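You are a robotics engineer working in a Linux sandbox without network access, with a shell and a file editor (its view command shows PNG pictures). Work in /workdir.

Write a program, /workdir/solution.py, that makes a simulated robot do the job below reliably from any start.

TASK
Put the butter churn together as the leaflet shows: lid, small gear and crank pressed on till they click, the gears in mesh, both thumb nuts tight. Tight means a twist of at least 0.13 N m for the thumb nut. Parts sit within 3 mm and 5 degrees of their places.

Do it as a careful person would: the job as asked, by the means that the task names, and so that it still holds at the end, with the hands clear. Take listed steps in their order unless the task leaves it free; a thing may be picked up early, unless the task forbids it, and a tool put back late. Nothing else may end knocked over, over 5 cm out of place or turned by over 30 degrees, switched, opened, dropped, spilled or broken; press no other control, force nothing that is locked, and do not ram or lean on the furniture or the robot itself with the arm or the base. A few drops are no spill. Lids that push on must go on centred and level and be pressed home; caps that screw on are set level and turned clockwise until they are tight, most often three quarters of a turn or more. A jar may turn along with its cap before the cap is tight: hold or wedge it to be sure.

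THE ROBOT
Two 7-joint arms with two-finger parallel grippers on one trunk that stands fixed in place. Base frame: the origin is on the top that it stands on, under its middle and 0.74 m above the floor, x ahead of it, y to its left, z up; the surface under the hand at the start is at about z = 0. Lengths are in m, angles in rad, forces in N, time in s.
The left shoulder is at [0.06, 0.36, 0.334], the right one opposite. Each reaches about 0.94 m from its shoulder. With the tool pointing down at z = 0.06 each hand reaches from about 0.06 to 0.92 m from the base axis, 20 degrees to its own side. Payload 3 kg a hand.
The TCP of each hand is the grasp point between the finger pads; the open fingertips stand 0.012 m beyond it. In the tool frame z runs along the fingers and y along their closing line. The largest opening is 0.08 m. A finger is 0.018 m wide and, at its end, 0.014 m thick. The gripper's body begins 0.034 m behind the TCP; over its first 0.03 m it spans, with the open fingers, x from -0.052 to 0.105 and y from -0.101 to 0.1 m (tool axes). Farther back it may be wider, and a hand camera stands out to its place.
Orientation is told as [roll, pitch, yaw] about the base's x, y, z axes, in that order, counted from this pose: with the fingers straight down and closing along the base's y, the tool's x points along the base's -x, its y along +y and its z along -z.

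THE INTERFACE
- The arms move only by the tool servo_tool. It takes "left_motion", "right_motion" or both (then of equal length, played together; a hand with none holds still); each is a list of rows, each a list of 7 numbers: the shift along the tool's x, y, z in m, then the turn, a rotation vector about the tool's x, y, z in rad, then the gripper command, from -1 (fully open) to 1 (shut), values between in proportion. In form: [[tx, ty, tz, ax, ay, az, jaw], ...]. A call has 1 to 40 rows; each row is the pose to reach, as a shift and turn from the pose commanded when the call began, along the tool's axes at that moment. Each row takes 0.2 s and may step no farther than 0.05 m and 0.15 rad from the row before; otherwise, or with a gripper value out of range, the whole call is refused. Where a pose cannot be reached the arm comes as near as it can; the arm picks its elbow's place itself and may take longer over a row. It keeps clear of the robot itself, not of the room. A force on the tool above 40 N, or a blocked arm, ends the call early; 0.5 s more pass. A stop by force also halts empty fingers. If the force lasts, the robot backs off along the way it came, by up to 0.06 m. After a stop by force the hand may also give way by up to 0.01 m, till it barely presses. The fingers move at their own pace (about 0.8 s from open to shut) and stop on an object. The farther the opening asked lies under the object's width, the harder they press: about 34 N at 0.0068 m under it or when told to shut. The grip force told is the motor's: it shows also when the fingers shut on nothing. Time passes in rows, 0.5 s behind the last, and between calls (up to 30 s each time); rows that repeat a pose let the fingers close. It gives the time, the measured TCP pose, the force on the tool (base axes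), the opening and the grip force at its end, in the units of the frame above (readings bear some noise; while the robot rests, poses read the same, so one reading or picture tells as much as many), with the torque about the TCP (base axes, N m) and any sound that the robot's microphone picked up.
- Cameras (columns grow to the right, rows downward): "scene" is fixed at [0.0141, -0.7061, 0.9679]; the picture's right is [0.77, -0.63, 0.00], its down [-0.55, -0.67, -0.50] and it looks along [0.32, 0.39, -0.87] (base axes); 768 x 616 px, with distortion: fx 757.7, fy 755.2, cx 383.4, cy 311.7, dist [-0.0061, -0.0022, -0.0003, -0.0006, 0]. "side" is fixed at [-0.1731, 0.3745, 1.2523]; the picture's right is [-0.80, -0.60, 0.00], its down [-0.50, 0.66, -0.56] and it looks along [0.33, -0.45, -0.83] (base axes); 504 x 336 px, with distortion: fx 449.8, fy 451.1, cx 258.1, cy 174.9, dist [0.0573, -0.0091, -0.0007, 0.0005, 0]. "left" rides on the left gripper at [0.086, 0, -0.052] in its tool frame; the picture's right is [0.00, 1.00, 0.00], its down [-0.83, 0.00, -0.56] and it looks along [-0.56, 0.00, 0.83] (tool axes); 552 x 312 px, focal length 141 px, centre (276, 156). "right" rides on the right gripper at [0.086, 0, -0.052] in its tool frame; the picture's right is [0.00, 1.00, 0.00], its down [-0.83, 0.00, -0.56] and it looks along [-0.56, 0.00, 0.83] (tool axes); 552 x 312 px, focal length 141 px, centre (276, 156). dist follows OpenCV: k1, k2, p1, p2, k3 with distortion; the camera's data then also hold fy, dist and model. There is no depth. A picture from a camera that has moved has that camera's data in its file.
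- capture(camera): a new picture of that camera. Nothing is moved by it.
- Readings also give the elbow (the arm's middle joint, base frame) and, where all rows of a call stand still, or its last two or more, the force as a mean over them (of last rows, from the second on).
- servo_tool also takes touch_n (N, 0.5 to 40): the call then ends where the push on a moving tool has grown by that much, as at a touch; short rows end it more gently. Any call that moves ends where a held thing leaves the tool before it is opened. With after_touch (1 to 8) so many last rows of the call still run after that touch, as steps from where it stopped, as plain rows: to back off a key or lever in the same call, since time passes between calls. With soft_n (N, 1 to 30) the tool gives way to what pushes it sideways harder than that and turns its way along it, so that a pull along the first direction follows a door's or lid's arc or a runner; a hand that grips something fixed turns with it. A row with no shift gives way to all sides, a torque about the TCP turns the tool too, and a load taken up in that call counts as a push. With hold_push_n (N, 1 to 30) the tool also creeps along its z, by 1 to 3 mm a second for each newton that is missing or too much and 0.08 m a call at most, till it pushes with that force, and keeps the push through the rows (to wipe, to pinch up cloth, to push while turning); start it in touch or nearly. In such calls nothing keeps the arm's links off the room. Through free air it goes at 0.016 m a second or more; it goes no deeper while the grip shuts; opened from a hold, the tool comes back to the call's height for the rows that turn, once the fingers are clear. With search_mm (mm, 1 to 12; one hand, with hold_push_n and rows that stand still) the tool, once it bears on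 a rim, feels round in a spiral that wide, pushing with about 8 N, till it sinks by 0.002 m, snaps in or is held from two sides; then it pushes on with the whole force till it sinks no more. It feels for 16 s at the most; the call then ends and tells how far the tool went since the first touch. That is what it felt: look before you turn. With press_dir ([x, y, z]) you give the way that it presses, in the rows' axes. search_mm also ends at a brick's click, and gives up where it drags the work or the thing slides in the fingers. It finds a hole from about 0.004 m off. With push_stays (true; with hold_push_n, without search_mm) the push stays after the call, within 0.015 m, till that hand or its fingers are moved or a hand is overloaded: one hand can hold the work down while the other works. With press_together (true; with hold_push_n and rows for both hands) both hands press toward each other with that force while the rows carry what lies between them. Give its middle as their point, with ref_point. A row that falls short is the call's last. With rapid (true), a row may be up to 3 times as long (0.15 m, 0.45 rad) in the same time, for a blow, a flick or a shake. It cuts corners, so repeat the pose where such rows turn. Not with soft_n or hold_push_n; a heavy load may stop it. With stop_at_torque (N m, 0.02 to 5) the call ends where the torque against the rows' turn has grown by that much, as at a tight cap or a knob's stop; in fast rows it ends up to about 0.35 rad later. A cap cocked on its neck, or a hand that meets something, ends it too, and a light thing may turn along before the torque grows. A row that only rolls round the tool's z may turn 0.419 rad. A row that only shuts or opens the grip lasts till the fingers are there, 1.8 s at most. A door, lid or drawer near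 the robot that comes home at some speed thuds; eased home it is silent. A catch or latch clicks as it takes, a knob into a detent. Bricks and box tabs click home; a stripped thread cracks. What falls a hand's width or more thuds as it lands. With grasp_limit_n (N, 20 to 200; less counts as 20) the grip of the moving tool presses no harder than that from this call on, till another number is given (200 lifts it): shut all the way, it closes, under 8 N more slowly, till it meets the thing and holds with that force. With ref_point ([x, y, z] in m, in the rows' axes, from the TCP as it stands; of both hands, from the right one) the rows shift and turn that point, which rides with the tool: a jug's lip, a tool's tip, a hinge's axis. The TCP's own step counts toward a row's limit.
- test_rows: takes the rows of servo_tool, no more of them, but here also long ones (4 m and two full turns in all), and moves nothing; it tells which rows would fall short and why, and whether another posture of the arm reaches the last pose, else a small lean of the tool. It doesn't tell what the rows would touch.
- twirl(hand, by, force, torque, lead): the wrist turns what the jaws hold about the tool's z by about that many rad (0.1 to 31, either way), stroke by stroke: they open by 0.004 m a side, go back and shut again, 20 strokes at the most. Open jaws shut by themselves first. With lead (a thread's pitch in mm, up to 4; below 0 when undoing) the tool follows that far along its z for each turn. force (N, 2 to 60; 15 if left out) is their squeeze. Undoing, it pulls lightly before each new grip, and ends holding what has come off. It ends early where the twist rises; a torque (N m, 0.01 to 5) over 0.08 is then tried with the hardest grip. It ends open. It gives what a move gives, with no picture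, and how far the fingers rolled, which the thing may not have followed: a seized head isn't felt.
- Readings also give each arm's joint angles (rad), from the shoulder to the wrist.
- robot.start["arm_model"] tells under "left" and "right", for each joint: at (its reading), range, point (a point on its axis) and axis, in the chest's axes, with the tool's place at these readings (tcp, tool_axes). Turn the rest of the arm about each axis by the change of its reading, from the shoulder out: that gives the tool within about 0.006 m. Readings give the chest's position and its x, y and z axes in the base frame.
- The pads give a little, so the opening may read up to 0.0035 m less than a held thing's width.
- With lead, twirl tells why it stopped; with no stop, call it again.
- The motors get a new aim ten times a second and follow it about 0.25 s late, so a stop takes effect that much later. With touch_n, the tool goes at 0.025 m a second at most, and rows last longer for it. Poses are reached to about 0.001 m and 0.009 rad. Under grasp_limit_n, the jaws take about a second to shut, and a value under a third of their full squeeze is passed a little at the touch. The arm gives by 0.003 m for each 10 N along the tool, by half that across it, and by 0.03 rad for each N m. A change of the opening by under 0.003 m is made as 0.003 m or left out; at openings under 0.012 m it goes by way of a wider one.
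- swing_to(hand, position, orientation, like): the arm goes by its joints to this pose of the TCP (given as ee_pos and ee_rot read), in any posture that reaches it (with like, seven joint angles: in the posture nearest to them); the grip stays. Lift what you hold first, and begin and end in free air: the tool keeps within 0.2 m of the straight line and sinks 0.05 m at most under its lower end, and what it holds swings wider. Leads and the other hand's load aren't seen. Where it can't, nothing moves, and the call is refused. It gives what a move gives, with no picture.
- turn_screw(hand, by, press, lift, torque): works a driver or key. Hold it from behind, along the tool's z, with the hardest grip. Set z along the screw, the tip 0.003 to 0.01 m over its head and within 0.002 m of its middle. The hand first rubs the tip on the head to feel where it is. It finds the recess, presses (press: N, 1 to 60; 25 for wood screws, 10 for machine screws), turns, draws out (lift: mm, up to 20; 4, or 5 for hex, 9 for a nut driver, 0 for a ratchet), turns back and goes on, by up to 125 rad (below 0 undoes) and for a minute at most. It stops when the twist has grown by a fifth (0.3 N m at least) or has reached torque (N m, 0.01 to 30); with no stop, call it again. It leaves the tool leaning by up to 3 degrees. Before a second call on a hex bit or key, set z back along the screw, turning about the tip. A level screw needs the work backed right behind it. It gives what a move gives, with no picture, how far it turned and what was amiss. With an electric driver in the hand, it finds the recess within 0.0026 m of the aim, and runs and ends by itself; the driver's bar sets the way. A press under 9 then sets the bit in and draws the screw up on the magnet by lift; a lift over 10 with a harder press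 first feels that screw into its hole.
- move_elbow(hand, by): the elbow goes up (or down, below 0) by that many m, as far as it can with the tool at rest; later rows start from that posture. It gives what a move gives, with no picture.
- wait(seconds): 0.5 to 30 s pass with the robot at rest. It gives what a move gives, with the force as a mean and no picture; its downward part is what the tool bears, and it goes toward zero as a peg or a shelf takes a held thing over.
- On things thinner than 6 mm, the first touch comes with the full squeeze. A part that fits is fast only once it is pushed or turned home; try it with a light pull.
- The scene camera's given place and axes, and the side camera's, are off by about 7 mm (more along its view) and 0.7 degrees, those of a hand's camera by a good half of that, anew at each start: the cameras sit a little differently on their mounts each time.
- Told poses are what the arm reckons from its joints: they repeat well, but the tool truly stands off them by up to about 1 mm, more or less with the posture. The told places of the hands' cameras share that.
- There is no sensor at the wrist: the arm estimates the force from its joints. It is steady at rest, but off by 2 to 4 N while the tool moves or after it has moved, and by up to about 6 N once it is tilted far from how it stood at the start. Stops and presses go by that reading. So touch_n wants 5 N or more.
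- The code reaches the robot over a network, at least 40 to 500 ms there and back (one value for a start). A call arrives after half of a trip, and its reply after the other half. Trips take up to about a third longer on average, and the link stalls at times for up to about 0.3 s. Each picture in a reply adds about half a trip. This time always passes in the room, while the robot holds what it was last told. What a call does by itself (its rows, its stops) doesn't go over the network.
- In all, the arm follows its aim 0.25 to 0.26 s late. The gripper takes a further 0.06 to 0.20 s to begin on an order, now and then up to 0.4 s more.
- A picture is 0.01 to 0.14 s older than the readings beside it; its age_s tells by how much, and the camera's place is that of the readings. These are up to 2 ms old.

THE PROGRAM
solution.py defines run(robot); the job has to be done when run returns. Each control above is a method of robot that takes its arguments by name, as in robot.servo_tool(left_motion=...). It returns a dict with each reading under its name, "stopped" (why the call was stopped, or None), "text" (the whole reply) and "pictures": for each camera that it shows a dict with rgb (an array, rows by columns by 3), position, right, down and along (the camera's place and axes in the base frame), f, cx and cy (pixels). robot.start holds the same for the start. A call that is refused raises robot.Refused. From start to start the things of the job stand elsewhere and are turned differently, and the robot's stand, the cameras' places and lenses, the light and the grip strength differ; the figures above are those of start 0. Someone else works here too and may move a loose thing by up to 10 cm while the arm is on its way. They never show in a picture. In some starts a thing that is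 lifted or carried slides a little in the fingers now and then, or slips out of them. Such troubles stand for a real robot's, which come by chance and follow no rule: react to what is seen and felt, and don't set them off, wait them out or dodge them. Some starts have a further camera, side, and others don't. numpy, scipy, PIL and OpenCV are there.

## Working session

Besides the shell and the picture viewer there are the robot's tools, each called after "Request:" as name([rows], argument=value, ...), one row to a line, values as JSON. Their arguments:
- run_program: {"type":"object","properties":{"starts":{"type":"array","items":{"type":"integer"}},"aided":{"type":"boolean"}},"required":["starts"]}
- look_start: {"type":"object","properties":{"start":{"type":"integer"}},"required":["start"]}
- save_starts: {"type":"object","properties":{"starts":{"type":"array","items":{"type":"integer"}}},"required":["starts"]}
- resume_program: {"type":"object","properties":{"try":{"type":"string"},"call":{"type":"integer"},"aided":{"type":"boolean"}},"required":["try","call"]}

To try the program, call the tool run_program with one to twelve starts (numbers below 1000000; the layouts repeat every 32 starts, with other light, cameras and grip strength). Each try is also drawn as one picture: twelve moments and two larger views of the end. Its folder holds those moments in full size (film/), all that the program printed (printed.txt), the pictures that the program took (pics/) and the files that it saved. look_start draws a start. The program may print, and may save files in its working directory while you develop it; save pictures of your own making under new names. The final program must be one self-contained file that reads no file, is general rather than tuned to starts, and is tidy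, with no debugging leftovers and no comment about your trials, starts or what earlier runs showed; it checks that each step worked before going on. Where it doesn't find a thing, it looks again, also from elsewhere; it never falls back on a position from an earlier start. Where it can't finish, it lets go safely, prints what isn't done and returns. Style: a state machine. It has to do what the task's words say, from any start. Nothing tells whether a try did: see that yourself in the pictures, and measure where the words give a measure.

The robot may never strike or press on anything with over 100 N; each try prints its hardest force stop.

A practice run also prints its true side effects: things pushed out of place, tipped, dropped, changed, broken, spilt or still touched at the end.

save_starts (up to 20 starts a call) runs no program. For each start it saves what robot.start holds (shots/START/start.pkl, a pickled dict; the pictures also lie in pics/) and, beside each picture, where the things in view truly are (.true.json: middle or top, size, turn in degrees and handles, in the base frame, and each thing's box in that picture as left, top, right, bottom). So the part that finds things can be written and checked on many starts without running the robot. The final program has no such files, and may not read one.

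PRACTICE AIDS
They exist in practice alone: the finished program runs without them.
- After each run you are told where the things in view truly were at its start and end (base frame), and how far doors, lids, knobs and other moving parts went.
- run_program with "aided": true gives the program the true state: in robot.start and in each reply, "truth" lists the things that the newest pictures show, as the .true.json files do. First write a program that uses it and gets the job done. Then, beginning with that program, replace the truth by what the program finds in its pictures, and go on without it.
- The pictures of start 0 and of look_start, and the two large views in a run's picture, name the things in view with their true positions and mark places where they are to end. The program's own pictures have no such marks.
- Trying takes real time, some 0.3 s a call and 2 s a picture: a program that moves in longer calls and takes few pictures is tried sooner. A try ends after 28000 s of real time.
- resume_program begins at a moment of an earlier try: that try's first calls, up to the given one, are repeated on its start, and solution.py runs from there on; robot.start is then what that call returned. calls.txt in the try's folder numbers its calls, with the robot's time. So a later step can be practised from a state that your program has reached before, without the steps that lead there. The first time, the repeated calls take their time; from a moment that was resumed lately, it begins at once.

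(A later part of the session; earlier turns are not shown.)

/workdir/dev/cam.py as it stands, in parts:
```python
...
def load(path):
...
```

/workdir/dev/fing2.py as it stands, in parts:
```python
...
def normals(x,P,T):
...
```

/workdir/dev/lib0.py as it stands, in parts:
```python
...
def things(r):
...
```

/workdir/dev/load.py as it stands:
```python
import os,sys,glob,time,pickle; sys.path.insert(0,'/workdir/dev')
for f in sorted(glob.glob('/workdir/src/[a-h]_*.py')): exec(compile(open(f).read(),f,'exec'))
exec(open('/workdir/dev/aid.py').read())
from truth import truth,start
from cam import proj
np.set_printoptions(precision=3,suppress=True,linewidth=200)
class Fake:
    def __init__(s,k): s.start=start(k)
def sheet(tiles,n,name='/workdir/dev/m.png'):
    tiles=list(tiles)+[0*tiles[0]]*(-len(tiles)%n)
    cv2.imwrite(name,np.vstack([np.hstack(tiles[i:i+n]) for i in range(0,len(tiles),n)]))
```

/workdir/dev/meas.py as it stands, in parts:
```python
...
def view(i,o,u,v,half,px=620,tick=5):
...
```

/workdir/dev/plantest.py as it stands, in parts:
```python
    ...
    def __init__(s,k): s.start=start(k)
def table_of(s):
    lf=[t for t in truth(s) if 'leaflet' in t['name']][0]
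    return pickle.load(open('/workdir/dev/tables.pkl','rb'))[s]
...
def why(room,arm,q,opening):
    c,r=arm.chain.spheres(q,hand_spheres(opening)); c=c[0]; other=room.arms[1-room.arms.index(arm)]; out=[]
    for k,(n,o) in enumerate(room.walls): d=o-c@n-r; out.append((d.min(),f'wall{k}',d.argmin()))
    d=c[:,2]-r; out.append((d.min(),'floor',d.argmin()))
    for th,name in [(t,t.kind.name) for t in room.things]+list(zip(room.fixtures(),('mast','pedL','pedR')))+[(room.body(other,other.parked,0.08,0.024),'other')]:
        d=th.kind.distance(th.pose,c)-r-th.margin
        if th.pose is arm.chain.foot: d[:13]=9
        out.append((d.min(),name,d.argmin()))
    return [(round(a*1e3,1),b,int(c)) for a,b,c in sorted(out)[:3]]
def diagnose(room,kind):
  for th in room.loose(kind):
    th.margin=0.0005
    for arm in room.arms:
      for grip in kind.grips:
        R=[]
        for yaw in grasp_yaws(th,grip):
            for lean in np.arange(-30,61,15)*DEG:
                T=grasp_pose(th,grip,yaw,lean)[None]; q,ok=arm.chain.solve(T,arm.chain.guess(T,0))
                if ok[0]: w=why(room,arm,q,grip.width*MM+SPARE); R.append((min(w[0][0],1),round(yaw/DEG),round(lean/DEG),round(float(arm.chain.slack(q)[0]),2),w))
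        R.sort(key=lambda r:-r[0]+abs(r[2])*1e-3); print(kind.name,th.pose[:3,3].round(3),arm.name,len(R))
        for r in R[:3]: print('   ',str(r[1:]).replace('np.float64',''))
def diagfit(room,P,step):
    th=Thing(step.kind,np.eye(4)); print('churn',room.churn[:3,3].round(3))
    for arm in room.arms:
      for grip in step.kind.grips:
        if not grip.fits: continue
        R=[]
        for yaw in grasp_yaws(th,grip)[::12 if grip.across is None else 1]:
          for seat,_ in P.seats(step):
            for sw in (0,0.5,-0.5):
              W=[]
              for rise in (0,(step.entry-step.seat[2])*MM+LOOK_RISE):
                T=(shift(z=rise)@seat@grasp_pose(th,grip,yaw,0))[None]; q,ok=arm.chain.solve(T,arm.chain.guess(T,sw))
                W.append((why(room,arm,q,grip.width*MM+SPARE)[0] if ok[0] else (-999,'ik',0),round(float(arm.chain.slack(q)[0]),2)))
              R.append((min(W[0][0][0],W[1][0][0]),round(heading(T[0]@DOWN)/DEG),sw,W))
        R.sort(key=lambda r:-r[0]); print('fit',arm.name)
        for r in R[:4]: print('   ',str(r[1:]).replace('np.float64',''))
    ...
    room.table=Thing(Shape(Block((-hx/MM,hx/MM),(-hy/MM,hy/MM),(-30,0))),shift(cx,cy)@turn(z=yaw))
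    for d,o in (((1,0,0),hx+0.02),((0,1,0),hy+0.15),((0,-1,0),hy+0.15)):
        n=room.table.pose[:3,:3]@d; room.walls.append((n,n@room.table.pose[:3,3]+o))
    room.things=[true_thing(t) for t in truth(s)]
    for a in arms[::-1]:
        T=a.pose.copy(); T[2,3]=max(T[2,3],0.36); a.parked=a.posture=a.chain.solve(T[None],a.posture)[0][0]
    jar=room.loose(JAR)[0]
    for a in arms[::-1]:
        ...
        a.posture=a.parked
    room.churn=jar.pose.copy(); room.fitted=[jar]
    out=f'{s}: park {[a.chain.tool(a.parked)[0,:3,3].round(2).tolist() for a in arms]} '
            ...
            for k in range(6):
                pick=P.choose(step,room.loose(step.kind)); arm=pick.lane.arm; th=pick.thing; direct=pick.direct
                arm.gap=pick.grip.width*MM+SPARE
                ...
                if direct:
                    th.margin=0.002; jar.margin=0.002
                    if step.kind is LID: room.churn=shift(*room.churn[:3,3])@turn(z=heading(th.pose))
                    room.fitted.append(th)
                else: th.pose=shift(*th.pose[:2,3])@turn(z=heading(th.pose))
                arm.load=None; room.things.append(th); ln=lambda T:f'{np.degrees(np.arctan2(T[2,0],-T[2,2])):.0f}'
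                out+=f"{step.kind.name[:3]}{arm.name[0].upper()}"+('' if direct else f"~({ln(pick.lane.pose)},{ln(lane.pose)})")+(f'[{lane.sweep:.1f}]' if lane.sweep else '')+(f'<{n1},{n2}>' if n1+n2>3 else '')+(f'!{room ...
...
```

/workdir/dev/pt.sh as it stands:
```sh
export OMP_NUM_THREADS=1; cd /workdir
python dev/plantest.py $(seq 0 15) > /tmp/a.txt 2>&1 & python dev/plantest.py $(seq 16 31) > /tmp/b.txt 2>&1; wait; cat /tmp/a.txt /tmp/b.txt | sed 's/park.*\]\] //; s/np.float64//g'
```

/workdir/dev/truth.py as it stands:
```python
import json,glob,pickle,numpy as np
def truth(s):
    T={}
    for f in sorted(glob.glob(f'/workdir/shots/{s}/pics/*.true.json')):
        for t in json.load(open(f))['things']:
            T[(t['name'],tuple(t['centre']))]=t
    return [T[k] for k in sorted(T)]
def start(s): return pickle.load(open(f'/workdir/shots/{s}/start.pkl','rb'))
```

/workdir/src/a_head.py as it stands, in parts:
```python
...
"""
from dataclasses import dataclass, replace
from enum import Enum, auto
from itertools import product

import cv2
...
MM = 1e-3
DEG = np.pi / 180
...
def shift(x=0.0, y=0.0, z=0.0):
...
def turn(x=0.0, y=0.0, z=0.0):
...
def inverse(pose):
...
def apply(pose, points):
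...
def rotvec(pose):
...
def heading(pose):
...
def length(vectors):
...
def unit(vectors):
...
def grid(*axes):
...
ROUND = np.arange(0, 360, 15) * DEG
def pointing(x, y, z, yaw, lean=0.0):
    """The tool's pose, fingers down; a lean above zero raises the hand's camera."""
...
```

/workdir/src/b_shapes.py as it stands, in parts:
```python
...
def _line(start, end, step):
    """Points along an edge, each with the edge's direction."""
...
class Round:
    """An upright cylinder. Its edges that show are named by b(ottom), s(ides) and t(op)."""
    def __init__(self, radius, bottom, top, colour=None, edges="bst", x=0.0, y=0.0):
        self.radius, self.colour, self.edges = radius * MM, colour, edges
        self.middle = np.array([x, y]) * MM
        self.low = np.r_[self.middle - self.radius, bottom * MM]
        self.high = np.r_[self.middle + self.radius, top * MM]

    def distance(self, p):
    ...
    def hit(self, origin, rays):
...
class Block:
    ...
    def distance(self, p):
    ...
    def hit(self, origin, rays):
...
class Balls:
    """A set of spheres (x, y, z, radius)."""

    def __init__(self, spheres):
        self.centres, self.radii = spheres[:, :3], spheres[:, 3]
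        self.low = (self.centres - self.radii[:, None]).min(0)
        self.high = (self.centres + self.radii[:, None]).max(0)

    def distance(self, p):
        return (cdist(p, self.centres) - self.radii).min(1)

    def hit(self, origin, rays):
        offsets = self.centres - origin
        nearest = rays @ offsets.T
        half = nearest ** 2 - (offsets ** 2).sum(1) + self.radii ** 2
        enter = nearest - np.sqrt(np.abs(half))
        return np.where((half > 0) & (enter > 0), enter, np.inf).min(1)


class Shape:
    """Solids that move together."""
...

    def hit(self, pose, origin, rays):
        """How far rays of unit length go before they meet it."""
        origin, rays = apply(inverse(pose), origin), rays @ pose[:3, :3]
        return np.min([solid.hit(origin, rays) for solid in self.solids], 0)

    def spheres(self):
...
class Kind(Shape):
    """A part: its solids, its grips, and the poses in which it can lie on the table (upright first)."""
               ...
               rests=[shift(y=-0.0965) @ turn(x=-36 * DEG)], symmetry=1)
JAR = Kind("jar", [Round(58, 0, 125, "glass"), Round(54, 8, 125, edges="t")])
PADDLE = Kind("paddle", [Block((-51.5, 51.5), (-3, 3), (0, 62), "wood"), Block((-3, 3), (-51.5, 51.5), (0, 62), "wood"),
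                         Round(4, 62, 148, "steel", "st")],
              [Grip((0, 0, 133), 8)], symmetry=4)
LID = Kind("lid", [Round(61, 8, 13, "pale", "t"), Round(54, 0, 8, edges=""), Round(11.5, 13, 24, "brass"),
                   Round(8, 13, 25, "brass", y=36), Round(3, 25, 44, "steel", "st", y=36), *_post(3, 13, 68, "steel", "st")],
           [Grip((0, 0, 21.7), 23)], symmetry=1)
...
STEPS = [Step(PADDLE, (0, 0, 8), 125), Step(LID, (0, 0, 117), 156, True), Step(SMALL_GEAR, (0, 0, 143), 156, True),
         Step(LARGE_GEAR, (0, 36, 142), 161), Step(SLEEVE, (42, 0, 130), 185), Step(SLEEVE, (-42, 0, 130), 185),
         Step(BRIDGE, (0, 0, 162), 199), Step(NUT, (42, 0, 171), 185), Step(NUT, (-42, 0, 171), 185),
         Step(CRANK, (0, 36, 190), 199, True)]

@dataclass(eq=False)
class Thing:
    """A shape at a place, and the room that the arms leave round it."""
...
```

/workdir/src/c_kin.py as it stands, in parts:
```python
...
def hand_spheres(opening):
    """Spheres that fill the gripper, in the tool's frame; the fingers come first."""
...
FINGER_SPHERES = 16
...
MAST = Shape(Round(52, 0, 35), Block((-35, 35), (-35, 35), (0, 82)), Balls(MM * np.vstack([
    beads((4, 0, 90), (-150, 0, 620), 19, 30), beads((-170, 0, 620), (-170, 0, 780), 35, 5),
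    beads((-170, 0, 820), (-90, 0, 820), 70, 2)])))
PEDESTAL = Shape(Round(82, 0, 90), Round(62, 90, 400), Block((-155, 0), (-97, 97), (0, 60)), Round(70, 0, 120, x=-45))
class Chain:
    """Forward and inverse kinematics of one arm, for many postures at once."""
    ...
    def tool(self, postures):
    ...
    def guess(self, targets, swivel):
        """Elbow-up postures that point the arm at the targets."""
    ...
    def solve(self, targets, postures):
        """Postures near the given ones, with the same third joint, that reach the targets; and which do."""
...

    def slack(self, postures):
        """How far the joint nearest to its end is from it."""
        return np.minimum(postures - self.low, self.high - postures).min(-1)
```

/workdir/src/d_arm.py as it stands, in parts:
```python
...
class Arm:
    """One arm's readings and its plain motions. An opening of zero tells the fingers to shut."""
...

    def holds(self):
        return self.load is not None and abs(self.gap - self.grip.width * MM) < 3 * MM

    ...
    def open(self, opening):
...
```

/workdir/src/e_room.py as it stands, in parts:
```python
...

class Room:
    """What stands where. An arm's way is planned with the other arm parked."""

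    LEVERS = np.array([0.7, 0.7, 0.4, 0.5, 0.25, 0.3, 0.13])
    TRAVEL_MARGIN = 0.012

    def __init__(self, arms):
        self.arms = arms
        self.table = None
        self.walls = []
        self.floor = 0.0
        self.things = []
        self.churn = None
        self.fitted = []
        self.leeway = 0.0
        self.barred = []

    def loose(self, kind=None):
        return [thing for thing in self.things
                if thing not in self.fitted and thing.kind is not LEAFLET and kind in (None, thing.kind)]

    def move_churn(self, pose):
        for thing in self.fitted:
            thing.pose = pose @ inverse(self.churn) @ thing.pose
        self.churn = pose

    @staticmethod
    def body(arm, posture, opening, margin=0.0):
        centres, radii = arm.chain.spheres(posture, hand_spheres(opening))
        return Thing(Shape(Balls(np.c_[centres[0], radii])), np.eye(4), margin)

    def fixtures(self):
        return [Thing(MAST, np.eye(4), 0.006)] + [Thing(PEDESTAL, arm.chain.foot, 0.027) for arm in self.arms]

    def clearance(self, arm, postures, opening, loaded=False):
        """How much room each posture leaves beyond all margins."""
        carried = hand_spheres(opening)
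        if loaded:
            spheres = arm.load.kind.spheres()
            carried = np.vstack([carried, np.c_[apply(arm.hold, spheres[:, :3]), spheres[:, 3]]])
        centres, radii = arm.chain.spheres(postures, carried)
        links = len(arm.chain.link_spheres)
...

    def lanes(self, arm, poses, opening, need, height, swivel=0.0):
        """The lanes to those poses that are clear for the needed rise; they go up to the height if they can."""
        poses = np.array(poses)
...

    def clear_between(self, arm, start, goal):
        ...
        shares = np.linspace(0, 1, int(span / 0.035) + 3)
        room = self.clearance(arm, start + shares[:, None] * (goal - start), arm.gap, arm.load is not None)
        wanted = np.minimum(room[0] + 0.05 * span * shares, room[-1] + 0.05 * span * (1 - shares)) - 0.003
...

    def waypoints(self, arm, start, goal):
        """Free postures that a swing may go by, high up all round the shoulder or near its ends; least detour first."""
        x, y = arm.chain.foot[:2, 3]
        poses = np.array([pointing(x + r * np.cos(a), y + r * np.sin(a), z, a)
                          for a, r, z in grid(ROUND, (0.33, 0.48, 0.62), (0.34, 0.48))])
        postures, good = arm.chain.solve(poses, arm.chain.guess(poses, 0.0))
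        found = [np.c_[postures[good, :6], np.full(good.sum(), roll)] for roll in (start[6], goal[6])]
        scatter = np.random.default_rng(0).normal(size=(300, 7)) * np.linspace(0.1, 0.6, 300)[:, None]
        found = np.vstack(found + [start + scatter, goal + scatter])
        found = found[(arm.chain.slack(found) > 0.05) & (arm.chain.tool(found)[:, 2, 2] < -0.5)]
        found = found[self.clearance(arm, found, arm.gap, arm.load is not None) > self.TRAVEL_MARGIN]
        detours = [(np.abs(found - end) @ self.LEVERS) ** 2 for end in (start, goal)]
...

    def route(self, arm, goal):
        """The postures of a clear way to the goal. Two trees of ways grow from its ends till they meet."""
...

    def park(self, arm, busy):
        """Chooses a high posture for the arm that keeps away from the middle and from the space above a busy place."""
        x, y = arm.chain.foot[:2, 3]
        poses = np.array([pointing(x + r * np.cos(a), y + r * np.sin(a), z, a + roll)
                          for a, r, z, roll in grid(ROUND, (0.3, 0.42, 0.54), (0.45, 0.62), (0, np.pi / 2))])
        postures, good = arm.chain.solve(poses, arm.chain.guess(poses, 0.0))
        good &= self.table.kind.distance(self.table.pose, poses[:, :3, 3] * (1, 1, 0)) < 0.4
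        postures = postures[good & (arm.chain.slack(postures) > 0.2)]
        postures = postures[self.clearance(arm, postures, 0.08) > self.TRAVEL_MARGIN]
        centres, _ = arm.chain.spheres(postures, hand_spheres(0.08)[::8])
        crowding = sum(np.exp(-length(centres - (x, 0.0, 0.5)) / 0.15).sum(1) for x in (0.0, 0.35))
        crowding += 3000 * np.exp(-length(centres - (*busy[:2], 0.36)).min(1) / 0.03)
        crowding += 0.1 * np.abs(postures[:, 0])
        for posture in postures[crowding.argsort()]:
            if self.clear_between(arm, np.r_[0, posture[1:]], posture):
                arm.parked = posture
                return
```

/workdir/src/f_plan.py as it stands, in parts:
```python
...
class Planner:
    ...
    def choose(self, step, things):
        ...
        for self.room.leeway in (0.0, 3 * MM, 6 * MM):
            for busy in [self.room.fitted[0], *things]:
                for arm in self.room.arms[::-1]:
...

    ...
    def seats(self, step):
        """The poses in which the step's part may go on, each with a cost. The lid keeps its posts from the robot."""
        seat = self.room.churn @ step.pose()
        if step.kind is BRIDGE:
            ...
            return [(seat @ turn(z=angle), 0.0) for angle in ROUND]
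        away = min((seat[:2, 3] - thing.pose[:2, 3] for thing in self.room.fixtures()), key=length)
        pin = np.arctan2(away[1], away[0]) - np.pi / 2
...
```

View /workdir/dev/m2.png

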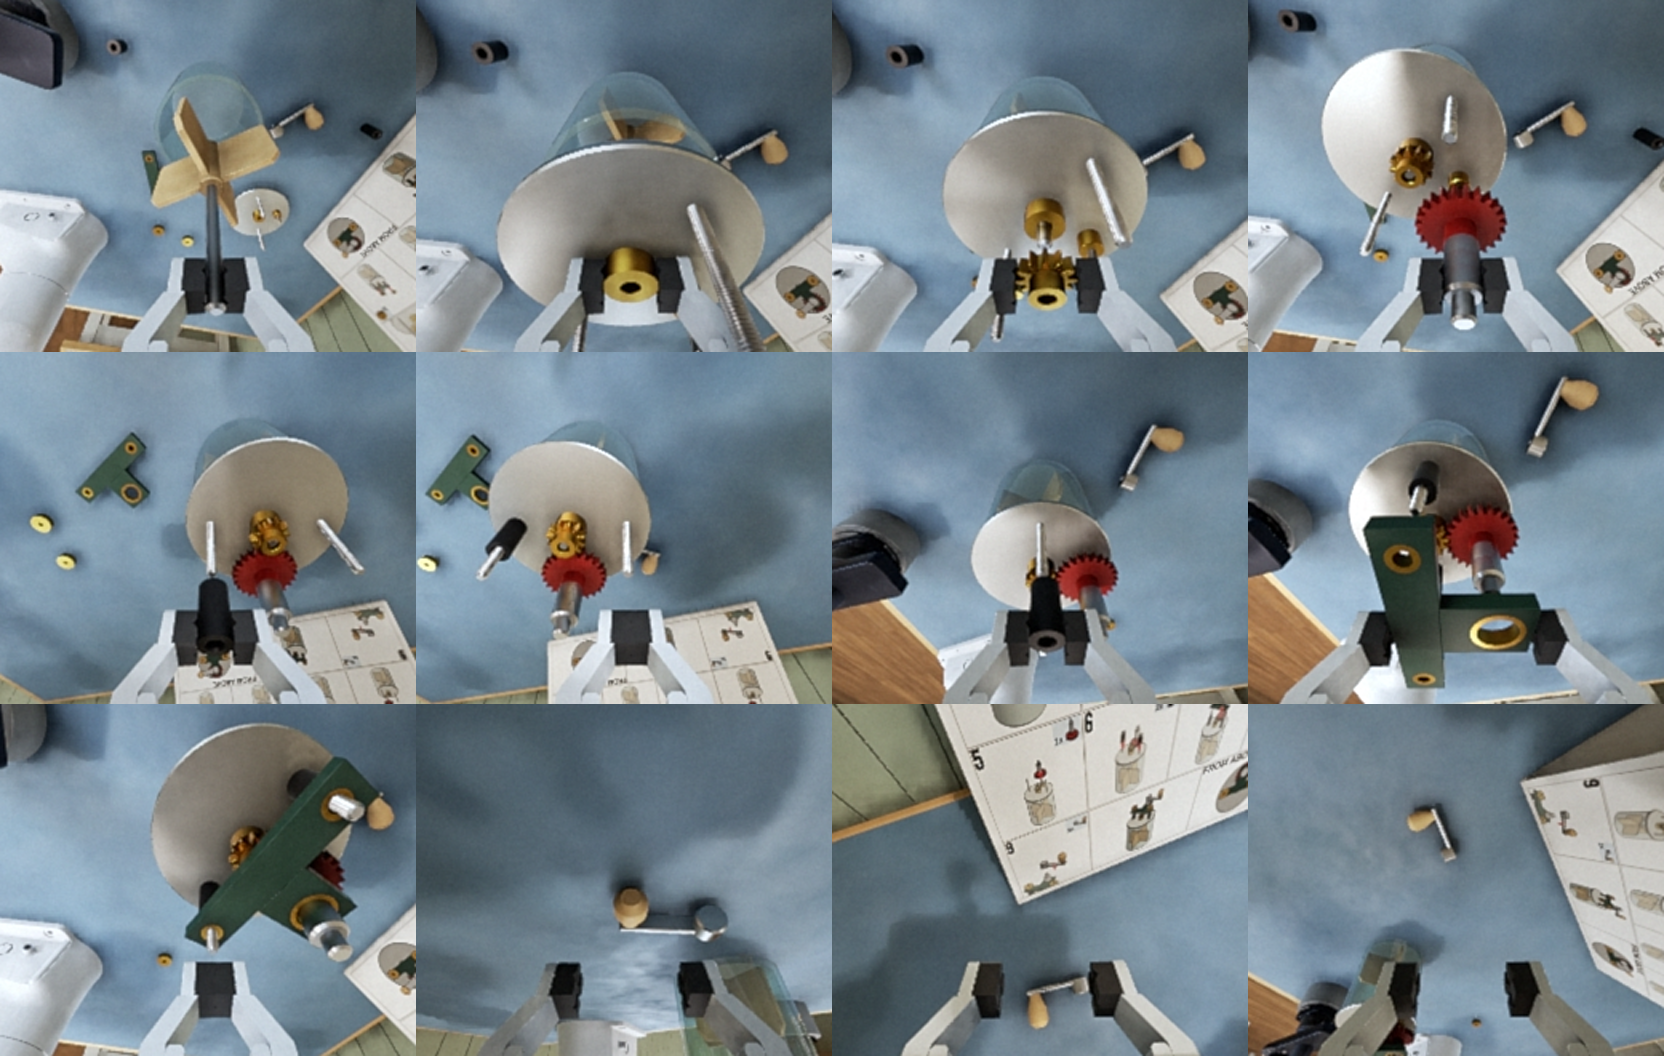

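```bash
cd /workdir && ls runs/017_start28/pics runs/016_start28/pics | head -30; head -c 1500 runs/016_start28/calls.txt; echo; tail -5 runs/016_start28/printed.txt | cut -c1-400; python - <<'E'
import pickle,numpy as np
L=pickle.load(open('runs/014_start28/log.pkl','rb'))
print(L[0][2].keys()); print([ (l[0],l[1]) for l in L])
g,X=pickle.load(open('dev/fing.pkl','rb')); print(g.round(2)); print(np.round(X[:4]*1e3,2)); print(X.mean(0)*1e3,X.std(0)*1e3)
E
cat dev/ba.py | head -60
```

```text
runs/016_start28/pics:
202_scene.json
202_scene.png
206_left.json
206_left.png
215_left.json
215_left.png
219_left.json
219_left.png
223_left.json
223_left.png
228_left.json
228_left.png
232_left.json
232_left.png
234_left.json
234_left.png
239_left.json
239_left.png
243_left.json
243_left.png
245_left.json
245_left.png
248_left.json
248_left.png

runs/017_start28/pics:
000_left.json
000_left.png
000_right.json
1 2.8 s servo_tool
2 3.6 s servo_tool
3 6.5 s servo_tool
4 8.0 s servo_tool
5 9.1 s servo_tool
6 10.6 s servo_tool
7 12.2 s servo_tool
8 15.1 s servo_tool
9 16.3 s servo_tool
10 16.5 s capture
11 18.8 s servo_tool
12 20.3 s servo_tool
13 21.6 s servo_tool
14 23.4 s servo_tool
15 23.5 s capture
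16 24.4 s servo_tool
17 27.1 s servo_tool
18 28.7 s servo_tool
19 29.7 s servo_tool
20 31.6 s servo_tool
21 33.4 s servo_tool
22 33.5 s capture
23 35.7 s servo_tool
24 36.7 s servo_tool
25 36.9 s capture
26 40.1 s servo_tool
27 41.8 s servo_tool
28 41.9 s capture
29 43.7 s servo_tool
30 46.3 s servo_tool
31 46.5 s capture
32 48.4 s servo_tool
33 49.5 s servo_tool
34 49.8 s capture
35 50.7 s servo_tool
36 52.5 s servo_tool
37 54.2 s servo_tool
38 55.5 s servo_tool
39 56.7 s servo_tool
40 58.6 s servo_tool
41 60.6 s servo_tool
42 61.7 s servo_tool
43 61.8 s capture
44 64.2 s servo_tool
45 65.9 s servo_tool
46 67.5 s servo_tool
47 70.2 s servo_tool
48 72.0 s servo_tool
49 73.2 s servo_tool
50 73.4 s capture
51 73.6 s capture
52 74.9 s servo_tool
53 77.3 s servo_tool
54 79.2 s servo_tool
55 80.4 s servo_tool
56 81.7 s servo_tool
57 83.7 s servo_tool
58 86.1 s servo_tool
59 87.2 s servo_tool
60 88.0 s servo_tool
61 88.9 s servo_tool
62 89.1 s capture
63 91.7 s servo_tool
64 93.5 s servo_tool
65 96.2 s servo_tool
66 97.8 s servo_tool
67 99.3 s servo_tool
68 100.3 s servo_tool
69 100.5 s capture
70 101.4 s servo_tool
71 103.8 s servo_tool
72 106.4 s servo_tool
73 107.6 s servo_tool
74 108.9 s 
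open 305.1 [226.4 -46.9 187.5] -101.2 [ 0.2 -0.3 -2.3] [ 0.07  0.01 -0.08] 0.0335 
    [('nut', [0.227, -0.046, 0.178], -142.0, 0), ('jar', [0.243, -0.007, 0.063], -179.0, 0), ('lid', [0.243, -0.007, 0.151], -112.0, 0)]
313.4 stops so far: 1, the hardest at 40 N | fingers rolled: 0.995 | strokes: 1
    [('nut', [0.227, -0.046, 0.178], -142.0, 0), ('jar', [0.243, -0.007, 0.063], -180.0, 0), ('lid', [0.243, -0.007, 0.151], -112.0, 0)]
    [('nut', [0.227, -0.046, 0.178], -142.0, 0), ('jar', [0.243, -0.007, 0.063], -180.0, 0), ('lid', [0.243, -0.007, 0.151], -112.0, 0)]
dict_keys(['position', 'right', 'down', 'along', 'f', 'cx', 'cy', 'fy', 'dist', 'model', 'age_s', 'rgb'])
[('', 'scene'), ('turn', 'left'), ('turn', 'left'), ('step', 'left'), ('step', 'left'), ('step', 'left'), ('step', 'left'), ('nut on', 'left'), ('crank pre', 'left'), ('crank held', 'left'), ('crank turned', 'left'), ('crank down', 'left'), ('crank stands', 'left'), ('crank stands', 'left'), ('crank held', 'left'), ('crank over', 'left'), ('crank touch', 'left'), ('crank push', 'left'), ('crank push', 'left'), ('crank push', 'left'), ('crank on', 'left')]
[  9.6   11.8   -2.19   9.14   9.81  14.29  15.91  -4.    11.14  25.28
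 -20.18  11.1   25.2   17.29 -33.53  19.98  11.5 ]
[[ 1.22  3.64 -0.86 -0.47  0.93 -1.25]
 [ 0.04  0.49  5.8  -4.95  7.87  9.78]
 [-1.58 -3.86  2.02 -1.41  1.71 -1.62]
 [-5.22 -1.27  4.4  -5.66 18.16 -2.23]]
[ 0.83368509  0.36210614  1.69909974 -0.03202084  1.46731177 -0.77888322] [ 3.3417576   3.25570364  3.93504072  9.70482606 14.92131979  7.97546574]
import sys; sys.path.insert(0,'/workdir/dev')
import numpy as np, cv2, pickle
from scipy.spatial.transform import Rotation as Rot
from scipy.optimize import least_squares
from scipy.sparse import lil_matrix
CAM=np.array([0.086,0,-0.052])
a=np.arctan2(0.56,0.8283)
def camR(c): return np.stack([c['right'],c['down'],c['along']],1)
def corrected(c,x):
    """x: shift in camera axes (m), turn in camera axes"""
    R=camR(c); d=dict(c); R2=R@Rot.from_rotvec(x[3:6]).as_matrix()
    d['position']=c['position']+R@x[:3]; d['right'],d['down'],d['along']=R2.T
    return d
def tracks(pics):
    sift=cv2.SIFT_create(contrastThreshold=0.015,enable_precise_upscale=True)
    K=[]
    for c in pics:
        g=cv2.cvtColor(c['rgb'],cv2.COLOR_RGB2GRAY); m=np.full(g.shape,255,np.uint8); m[185:,100:450]=0; m[255:]=0
        k,d=sift.detectAndCompute(g,m); K.append((np.array([p.pt for p in k])+0.5,d))
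    M=[]
    bf=cv2.BFMatcher()
    for i in range(len(pics)):
        for j in range(i+1,len(pics)):
            for m,n in bf.knnMatch(K[i][1],K[j][1],k=2):
                if m.distance<0.7*n.distance: M.append((i,j,*K[i][0][m.queryIdx],*K[j][0][m.trainIdx]))
    return np.array(M)
def solve(pics,verbose=True,free=()):
    M=tracks(pics); I=M[:,0].astype(int); J=M[:,1].astype(int)
    def res(x):
        cs=[corrected(c,x) for c in pics]
        P=np.array([c['position'] for c in cs]); R=np.array([camR(c) for c in cs])
        f=141.3*(1+(x[6] if len(x)>6 else 0)); cx=276+(x[7] if len(x)>7 else 0); cy=156+(x[8] if len(x)>7 else 0)
        u=np.einsum('nij,nj->ni',R[I],np.c_[(M[:,2]-cx)/f,(M[:,3]-cy)/f,np.ones(len(M))])
        v=np.einsum('nij,nj->ni',R[J],np.c_[(M[:,4]-cx)/f,(M[:,5]-cy)/f,np.ones(len(M))])
        b=P[J]-P[I]
        n1=np.cross(v,b); n2=np.cross(b,u)
        g1=np.einsum('nji,nj->ni',R[I],n1)[:,:2]; g2=np.einsum('nji,nj->ni',R[J],n2)[:,:2]
        return f*np.einsum('ni,ni->n',u,n1)/np.sqrt((g1**2).sum(1)+(g2**2).sum(1))
    x=np.zeros(6+len(free))
    sc=np.array([1e-3]*3+[1e-2]*3+[1e-2,1,1][:len(free)])
    for fs in (2,0.5,0.25):
        s=least_squares(res,x,loss='cauchy',f_scale=fs,x_scale=sc); x=s.x
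    r=res(x); cov=np.linalg.inv(s.jac.T@s.jac)*0.25**2
    if verbose: print(len(M),'med',np.median(abs(r)).round(3),'t',(x[:3]*1e3).round(2),'r',np.degrees(x[3:6]).round(3),x[6:].round(4),'sd',(np.sqrt(np.diag(cov))[:6]*[1e3,1e3,1e3,57,57,57]).round(2))
    return x
if __name__=='__main__':
    for run in sys.argv[1:]:
        log=pickle.load(open(run+'/log.pkl','rb'))
        for n in ('right','left'):
            pics=[l[2] for l in log if l[0]=='cal' and l[1]==n]
            print(run,n); solve(pics); solve(pics,free=(0,)); solve(pics,free=(0,1,2))
        l=log[0]; print(l[4].T@(l[2]['position']-l[3]), l[4].T@camR(l[2]))
```

```bash
cd /workdir && export OMP_NUM_THREADS=1 && cat > src/g_see.py <<'E'


# ---------------------------------------------------------------- pictures

class View:
    """A picture and the pose of its camera: x to the right, y down, z along its view."""

    def __init__(self, picture, arm=None):
        self.rgb, self.arm = picture["rgb"], arm
        self.size = np.array(self.rgb.shape[1::-1])
        self.focal = np.array([picture["f"], picture.get("fy", picture["f"])])
        self.centre = np.array([picture["cx"], picture["cy"]])
        self.warp = picture.get("dist", (0.0, 0.0))[:2]
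        self.told = shift(*picture["position"])
        self.told[:3, :3] = np.array([picture["right"], picture["down"], picture["along"]]).T
        if arm:
            self.tool, self.posture, self.gap = arm.pose, arm.posture, arm.gap

    @property
    def pose(self):
        """A hand's camera sits a little off its told place; the arm knows by how much."""
        return self.tool @ self.arm.mount @ inverse(self.tool) @ self.told if self.arm else self.told

    def project(self, points):
        """Pixels; those of points far outside the picture lie outside it too."""
        local = apply(inverse(self.pose), points)
        flat = local[..., :2] / np.maximum(local[..., 2:], 1e-4)
        square = np.minimum((flat ** 2).sum(-1, keepdims=True), 1.0)
        return self.centre + self.focal * flat * (1 + square * (self.warp[0] + square * self.warp[1]))

    def shows(self, pixels, border=2):
        return np.all((pixels > border) & (pixels < self.size - border), -1)

    def sample(self, image, pixels):
        """Values of an image that covers the picture, at any scale; zero outside it."""
        places = np.clip(pixels * image.shape[1] / self.size[0] - 0.5, -9, 9000).astype(np.float32)
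        return cv2.remap(image, places, None, cv2.INTER_LINEAR)

    @cached_property
    def slopes(self):
        """The products xx, xy and yy of the colours' gradients, at twice the picture's size."""
        mixed = cv2.transform(self.rgb.astype(np.float32), np.array([[0.3, 0.45, 0.25], [0.8, 0, -0.8], [-0.6, 1.2, -0.6]]))
        large = cv2.GaussianBlur(cv2.resize(mixed, None, fx=2, fy=2, interpolation=cv2.INTER_CUBIC), (0, 0), 0.9)
        x, y = (cv2.Sobel(large, cv2.CV_32F, *order, scale=0.25) for order in ((1, 0), (0, 1)))
        return np.dstack([(x * x).sum(2), (x * y).sum(2), (y * y).sum(2)])

    @cached_property
    def tones(self):
        """Warmth, greenness and lightness, as logarithms and counted from the table's, which is the coldest colour."""
        red, green, blue = np.log(cv2.GaussianBlur(self.rgb.astype(np.float32), (0, 0), 0.6) + 8).transpose(2, 0, 1)
        tones = np.dstack([red - blue, green - (red + blue) / 2, (red + green + blue) / 3])
        lit = tones[(tones[..., 2] > np.log(60)) & (self.rgb.max(2) < 250)]
        return tones - np.median(lit[lit[:, 0] < np.percentile(lit[:, 0], 8) + 0.12], 0)


# ---------------------------------------------------------------- fitting a model's edges to pictures

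class Edges:
    """Points on a model's edges, each with its direction, in a view. The model may move about a pivot."""

    def __init__(self, view, lines, pivot, weight=1.0):
        pixels = view.project(lines[:, :3])
        lines, pixels = lines[view.shows(pixels)], pixels[view.shows(pixels)]
        self.view, self.pivot = view, pivot
        self.points = apply(inverse(pivot), lines[:, :3])
        along = view.project(lines[:, :3] + MM * lines[:, 3:]) - pixels
        self.normals = unit(along)[:, ::-1] * (1, -1)
        self.weights = weight * np.minimum(length(along), 1)

    def pixels(self, moves):
        turns = Rotation.from_rotvec(moves[:, 3:]).as_matrix()
        return self.view.project(apply(self.pivot, self.points @ turns.transpose(0, 2, 1) + moves[:, None, :3]))

    def sharpness(self, moves):
        """For each move and point, by how much the picture changes more across the edge than along it."""
        xx, xy, yy = self.view.sample(self.view.slopes, self.pixels(moves)).transpose(2, 0, 1)
        x, y = self.normals.T
        across = np.maximum(xx * x * x + 2 * xy * x * y + yy * y * y, 0)
        return np.log1p(np.sqrt(across) / 5) - 0.6 * np.log1p(np.sqrt(np.maximum(xx + yy - across, 0)) / 5)


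def align(sights, spans):
    """The move about the pivot, of at most the spans (shifts, then turns), that puts the edges where the pictures have them.

    The search runs along axes scaled to shift the edges by a pixel: over a whole grid first, then ever finer.
    Also gives the share of the edges that the pictures bear out.
    """
    sights = [edges for edges in sights if len(edges.points)]
    if sum(edges.weights.sum() for edges in sights) < 8:
        return np.eye(4), 0.0
    weights = unit(np.concatenate([edges.weights for edges in sights]) ** 0.5) ** 2
    basis = np.diag(spans)[np.array(spans) > 0]
    rates = np.hstack([((edges.pixels(0.01 * basis) - edges.pixels(0 * basis)) * edges.normals).sum(2) for edges in sights])
    squares, axes = np.linalg.eigh(1e4 * rates * weights @ rates.T)
    reaches = np.sqrt(squares + 0.2)

    def sharpness(trials):
        return np.hstack([edges.sharpness(trials @ basis) for edges in sights])

    def best_of(trials):
        trials = trials[np.abs(trials).max(1) <= 1]
        scores = np.concatenate([sharpness(part) @ weights for part in np.array_split(trials, len(trials) // 500 + 1)])
        return trials[np.argmax(scores - 0.06 * (trials ** 2).sum(1))]

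    step = max(0.7, 2 * (np.prod(reaches[reaches > 1]) / 6000) ** (1 / max((reaches > 1).sum(), 1)))
    best = best_of(grid(*[np.arange(-(1.3 * reach // step), 1.3 * reach // step + 1) for reach in reaches]) * step / reaches @ axes.T)
    around = np.vstack([np.zeros(len(basis)), np.eye(len(basis)), -np.eye(len(basis))]) / reaches @ axes.T
    for step in np.repeat([0.6, 0.3, 0.15, 0.07, 0.03], 1 + len(basis)):
        best = best_of(best + step * around)
    move = best @ basis
    return shift(*move[:3]) @ turn(*move[3:]), (sharpness(best[None])[0] > 0.4) @ weights


def outline(view, thing, others=()):
    """Points and directions along those edges of a thing that neither it, nor the hand, nor the others hide."""
    eye = view.pose[:3, 3]
    step = max(length(thing.pose[:3, 3] - eye) / 90, thing.kind.bounds.high.max() / 100)
    lines = np.vstack([row for solid in thing.kind.solids for row in solid.outline(apply(inverse(thing.pose), eye), step)])
    lines = np.c_[apply(thing.pose, lines[:, :3]), lines[:, 3:] @ thing.pose[:3, :3].T]
    rays = lines[:, :3] - eye
    hand = Thing(Shape(Balls(hand_spheres(view.gap) + (0, 0, 0, 1.5 * MM))), view.tool)
    depths = [other.kind.hit(other.pose, eye, unit(rays), opaque=True) for other in (thing, hand, *others)]
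    return lines[np.min(depths, 0) > length(rays) - 2 * MM]


def finger_edges(view):
    """The edges of the pads, the fingers and the palm that the hand's own camera sees."""
    corners = [[(9.6, 1, 11.8), (9.6, 9.1, 11.8), (9.6, 9.1, -2.2), (-9.6, 9.1, -2.2), (-9.6, 1, -2.2)],
               [(9.8, 14.3, 11.5), (9.8, 14.3, -4)], [(9.8, 15.9, -4), (11.1, 25.3, -20.2), (11.1, 25.2, -30)]]
    finger = np.vstack([_line(a, b, 0.8)[1:-1] for chain in corners for a, b in zip(chain, chain[1:])])
    finger = finger * (MM, MM, MM, 1, 1, 1) + (0, view.gap / 2, 0, 0, 0, 0)
    palm = _line(MM * np.array([20, -85, -33.5]), MM * np.array([20, 85, -33.5]), 6 * MM)
    lines = np.vstack([finger, finger * (1, -1, 1, 1, -1, 1), palm])
    return np.c_[apply(view.tool, lines[:, :3]), lines[:, 3:] @ view.tool[:3, :3].T]
E
python - <<'E'
s=open('src/a_head.py').read()
s=s.replace("from itertools import product\n","from functools import cached_property\nfrom itertools import product\n").replace("from scipy.optimize import least_squares\n","")
open('src/a_head.py','w').write(s)
s=open('src/b_shapes.py').read()
s=s.replace('''    def hit(self, pose, origin, rays):
        """How far rays of unit length go before they meet it."""
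        origin, rays = apply(inverse(pose), origin), rays @ pose[:3, :3]
        return np.min([solid.hit(origin, rays) for solid in self.solids], 0)
''','''    def hit(self, pose, origin, rays, opaque=False):
        """How far rays of unit length go before they meet it, or else its opaque solids."""
        origin, rays = apply(inverse(pose), origin), rays @ pose[:3, :3]
        return np.min([np.full(len(rays), np.inf)] + [solid.hit(origin, rays) for solid in self.solids
                                                      if not (opaque and solid.colour == "glass")], 0)
''')
s=s.replace('''    """A set of spheres (x, y, z, radius)."""
''','''    """A set of spheres (x, y, z, radius)."""

    colour = None
''')
s=s.replace('Round(54, 8, 125, edges="t")','Round(54, 8, 125, "glass", "t")')
open('src/b_shapes.py','w').write(s)
E
cat > dev/t7.py <<'E'
exec(open('/workdir/dev/load.py').read())
g,X=pickle.load(open('dev/fing.pkl','rb')); R=[]
CAM=np.array([0.086,0,-0.052])
for k,(s,n) in enumerate([(s,n) for s in range(1,32) for n in ('right','left')]):
    rb=Fake(s); a=Arm(rb,n); v=View(rb.start['pictures'][n],a); t0=time.time()
    for spans in ([0.011]*3+[0]*3,[0.002]*3+[0.02]*3):
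        d,q=align([Edges(v,finger_edges(v),v.tool)],spans); a.mount=inverse(d)@a.mount
    x=X[4+k]; M=shift(*(CAM+x[:3]))@turn(*(shift()[:3,:3]@np.zeros(3)))
    mine=np.r_[apply(a.mount,CAM)-CAM,rotvec(a.mount)]
    al=unit(np.array([-0.086,0,0.127])); CR=np.array([[0,1,0],np.cross(al,[0,1,0]),al]).T
    old=shift(*(CAM+x[:3]))@turn(*(CR@x[3:]))@shift(*-CAM)
    e=inverse(old)@a.mount; R.append(np.r_[e[:3,3]*1e3,rotvec(e)/DEG,q,time.time()-t0])
R=np.array(R); print(R.mean(0),R.std(0)); print(R[np.argsort(-length(R[:,:3]))[:6]])
E
python dev/t7.py
```

```text
[-0.072 -0.031  0.196  0.019  0.138  0.113  0.971  0.568] [0.869 0.743 0.641 0.512 0.556 0.788 0.046 0.141]
[[ 3.066 -2.737  2.49   0.113  2.168  0.505  0.979  0.459]
 [ 3.528 -2.193 -0.421 -1.099 -0.246  0.443  0.651  0.383]
 [ 1.21  -0.832 -1.963 -0.114  0.27  -0.23   0.983  0.71 ]
 [-1.39   0.708  0.964  1.219 -0.638  1.986  0.955  0.833]
 [-0.819 -1.207  0.862 -0.699 -0.821 -0.964  0.975  0.407]
 [-1.558 -0.076 -0.41  -0.064 -0.275  0.081  0.992  0.49 ]]
```

```bash
cd /workdir && df -h . | tail -1 && du -sh runs shots && export OMP_NUM_THREADS=1 && python - <<'E'
s=open('src/e_room.py').read()
a=s.index("class Room:"); b=s.index("    def lanes(")
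s=s[:a]+'''class Room:
    """What stands where. Till that is known, the arms keep above a floor as high as the tallest thing."""

    LEVERS = np.array([0.7, 0.7, 0.4, 0.5, 0.25, 0.3, 0.13])
    TRAVEL_MARGIN = 0.012

    def __init__(self, arms):
        self.arms = arms
        self.fixtures = [Thing(MAST, np.eye(4))] + [Thing(PEDESTAL, arm.chain.foot, 0.027) for arm in arms]
        self.table = self.churn = None
        self.things = []
        self.floor = 0.265
        self.leeway = 0.0
        self.barred = []

    def other(self, arm):
        return self.arms[1 - self.arms.index(arm)]

    def walls(self):
        """Planes behind the table and beside it, each as its normal and its distance."""
        depth, width = self.table.kind.bounds.high[:2]
        ahead, left, middle = self.table.pose[:3, [0, 1, 3]].T
        return [(normal, normal @ middle + gap) for normal, gap in ((ahead, depth + 0.02), (left, width + 0.15), (-left, width + 0.15))]

    def clearance(self, arm, postures, opening=None):
        """How much room each posture leaves beyond all margins.

        With an opening, that is for the empty hand and the other arm parked; without, for both arms as they are now.
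        """
        other = self.other(arm)
        body = other.body(other.parked, 0.08) if opening else other.body(other.posture, other.gap)
        centres, radii = arm.chain.spheres(postures, hand_spheres(opening) if opening else arm.carried())
        links = len(arm.chain.link_spheres)
        room = centres[..., 2] - self.floor - 0.008
        room[:, links:links + FINGER_SPHERES] += 0.008
        room[:, :Chain.NEAR_SPHERES] = np.inf
        for normal, offset in self.walls():
            room = np.minimum(room, offset - centres @ normal)
        for thing in self.things + self.fixtures + [body]:
            part = np.s_[:, Chain.NEAR_SPHERES if thing.pose is arm.chain.foot else 0:]
            distances = thing.kind.distance(thing.pose, centres[part], radii[part[1]] + thing.margin + 0.03)
            room[part] = np.minimum(room[part], distances - thing.margin)
        return (room - radii + self.leeway * (radii > 0.015)).min(1)

'''+s[b:]
s=s.replace("start + shares[:, None] * (goal - start), arm.gap, arm.load is not None)","start + shares[:, None] * (goal - start))")
s=s.replace("self.clearance(arm, found, arm.gap, arm.load is not None)","self.clearance(arm, found)")
s=s.replace('''        x, y = arm.chain.foot[:2, 3]
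        poses = np.array([pointing(x + r * np.cos(a), y + r * np.sin(a), z, a)
                          for a, r, z in grid(ROUND, (0.33, 0.48, 0.62), (0.34, 0.48))])
        postures, good = arm.chain.solve(poses, arm.chain.guess(poses, 0.0))
        found = [np.c_[postures[good, :6], np.full(good.sum(), roll)] for roll in (start[6], goal[6])]
''','''        postures = arm.chain.all_round((0.33, 0.48, 0.62), (0.34, 0.48), [0.0])
        found = [np.c_[postures[:, :6], np.full(len(postures), roll)] for roll in (start[6], goal[6])]
''')
a=s.index("    def park(")
s=s[:a]+'''    def park(self, arm, busy):
        """Chooses a high posture for the arm that keeps away from the middle and from the space above a busy place."""
        postures = arm.chain.all_round((0.3, 0.42, 0.54), (0.45, 0.62), ROUND[[0, 6]])
        postures = postures[self.table.kind.distance(self.table.pose, arm.chain.tool(postures)[:, :3, 3] * (1, 1, 0)) < 0.4]
        centres, _ = arm.chain.spheres(postures, hand_spheres(0.08)[::8])
        crowding = sum(np.exp(-length(centres - (x, 0.0, 0.5)) / 0.15).sum(1) for x in (0.0, 0.35))
        crowding += 3000 * np.exp(-length(centres - (*busy[:2], 0.36)).min(1) / 0.03) + 0.1 * np.abs(postures[:, 0])
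        crowding[self.clearance(arm, postures, 0.08) < self.TRAVEL_MARGIN] = np.inf
        for posture in postures[crowding.argsort()]:
            from_ahead = np.linspace(np.r_[0, posture[1:]], posture, 30)
            if self.clearance(arm, from_ahead, 0.08).min() > self.TRAVEL_MARGIN:
                arm.parked = posture
                return

    def swing(self, arm, goal):
        for posture in self.route(arm, goal) if np.abs(goal - arm.posture).max() > 0.02 else ():
            arm.swing(posture)

    def travel(self, arm, goal):
        """Parks the other arm and takes this one to a posture."""
        other = self.other(arm)
        if np.abs(other.posture - other.parked).max() > 0.1:
            self.swing(other, other.parked)
        self.swing(arm, goal)
'''
open('src/e_room.py','w').write(s)
s=open('src/c_kin.py').read()
s=s.replace('''    def slack(''','''    def all_round(self, distances, heights, rolls):
        """Easy postures all round the shoulder, with the fingers down."""
        x, y = self.foot[:2, 3]
        poses = np.array([pointing(x + r * np.cos(a), y + r * np.sin(a), z, a + roll)
                          for a, r, z, roll in grid(ROUND, distances, heights, rolls)])
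        postures, good = self.solve(poses, self.guess(poses, 0.0))
        return postures[good & (self.slack(postures) > 0.2)]

    def slack(''')
open('src/c_kin.py','w').write(s)
s=open('src/d_arm.py').read()
s=s.replace('''    def holds(self):''','''    def carried(self):
        """Spheres that fill the hand and its load, in the tool's frame."""
        if self.load is None:
            return hand_spheres(self.gap)
        spheres = self.load.kind.spheres()
        return np.vstack([hand_spheres(self.gap), np.c_[apply(self.hold, spheres[:, :3]), spheres[:, 3]]])

    def body(self, posture, opening):
        centres, radii = self.chain.spheres(posture, hand_spheres(opening))
        return Thing(Shape(Balls(np.c_[centres[0], radii])), np.eye(4), 0.024)

    def holds(self):''')
open('src/d_arm.py','w').write(s)
s=open('src/f_plan.py').read()
s=s.replace("self.room.fixtures()","self.room.fixtures").replace("self.room.fitted[0]","self.room.churn").replace("self.room.churn @ step.pose()","self.room.churn.pose @ step.pose()")
open('src/f_plan.py','w').write(s)
s=open('src/b_shapes.py').read()
s=s.replace('''@dataclass(eq=False)
class Thing:''','''def moved(solid, offset):
    twin = copy(solid)
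    twin.low, twin.high = solid.low + offset, solid.high + offset
    return twin


def churn_after(count):
    """The jar with that many parts on. Of the paddle, which may stand turned any way, it has the shaft alone."""
    solids = [moved(solid, step.pose()[:3, 3]) for step in STEPS[:count]
              for solid in (step.kind.solids[-1:] if step.kind is PADDLE else step.kind.solids)]
    return Kind("churn", [*JAR.solids, *solids], symmetry=int(count > 1))


@dataclass(eq=False)
class Thing:''')
s=s.replace('''        self.middle = np.array([x, y]) * MM
        self.low = np.r_[self.middle - self.radius, bottom * MM]
        self.high = np.r_[self.middle + self.radius, top * MM]
''','''        self.low, self.high = np.array([(x - radius, y - radius, bottom), (x + radius, y + radius, top)]) * MM

    @property
    def middle(self):
        return (self.low + self.high)[:2] / 2
''')
open('src/b_shapes.py','w').write(s)
s=open('src/a_head.py').read()
s=s.replace("from dataclasses","from copy import copy\nfrom dataclasses")
open('src/a_head.py','w').write(s)

s=open('dev/plantest.py').read()
s=s.replace("room.walls): d","room.walls()): d").replace("room.fixtures()","room.fixtures").replace("room.body(other,other.parked,0.08,0.024)","other.body(other.parked,0.08)")
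s=s.replace("room.loose(kind)","loose(room,kind)").replace("room.loose(step.kind)","loose(room,step.kind)").replace("room.loose(JAR)","loose(room,JAR)")
s=s.replace("def table_of","loose=lambda room,kind:[t for t in room.things if t.kind is kind]\ndef table_of")
a=s.index("    for d,o in"); b=s.index("    room.things=[true")
s=s[:a]+"    room.floor=0\n"+s[b:]
s=s.replace("room.churn=jar.pose.copy(); room.fitted=[jar]","room.churn=jar; jar.margin=0.002").replace("room.churn[:3,3].round(3)","room.churn.pose[:3,3].round(3)")
s=s.replace("""                    th.margin=0.002; jar.margin=0.002
                    if step.kind is LID: room.churn=shift(*room.churn[:3,3])@turn(z=heading(th.pose))
                    room.fitted.append(th)
                else: th.pose=shift(*th.pose[:2,3])@turn(z=heading(th.pose))
                arm.load=None; room.things.append(th);""","""                    if step.kind is LID: jar.pose=shift(*jar.pose[:3,3])@turn(z=heading(th.pose))
                    jar.kind=churn_after([x is step for x in STEPS].index(True)+1)
                else: th.pose=shift(*th.pose[:2,3])@turn(z=heading(th.pose)); room.things.append(th)
                arm.load=None;""")
open('dev/plantest.py','w').write(s)
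E
bash dev/pt.sh | grep -E "FAIL|LOOP|!|X|rror|no park" | cut -c1-250
```

```text
/dev/vda        252G  1.9G   80G   3% /
274M	runs
136M	shots
1: padR~(-15,-15) padL<1,3> lidL smaL larL sleR~(15,15)<2,2> sleL X X X X X X LOOP  67s
2: padL lidL smaL larL sleL sleL briL~(-15,-15) briL thuR[5.2] thuR[5.2] X craL~(45,-36)<3,3> craL  25s
6: padL lidL smaL larL sleL sleR~(-15,-15) sleR briL~(-0,-0)<3,1>!3 briL thuL[5.2]<2,2> thuR~(30,30) thuR[5.0] craR~(45,-36) craL  6s
9: padL lidR smaL larL sleL sleL briL thuR[3.9] thuR~(52,52)!6 thuR[5.2] craR~(-0,61)!3 craR  20s
12: padL lidL smaL larL sleR FAIL no arm can take the sleeve 4s
15: padR lidR smaR larR sleL sleR briL thuR[5.2] thuL~(30,30)<2,2> thuL[5.2] FAIL no arm can take the crank 39s
21: padR~(-0,-0)<3,1> padL lidL smaL larR~(-0,-0)<2,2> larL sleL<2,3> sleL briL thuR~(-0,-0)<1,3> thuL[3.9] thuL~(15,15)<2,2> thuL[4.2] craR~(-0,61)!3 craL  48s
```

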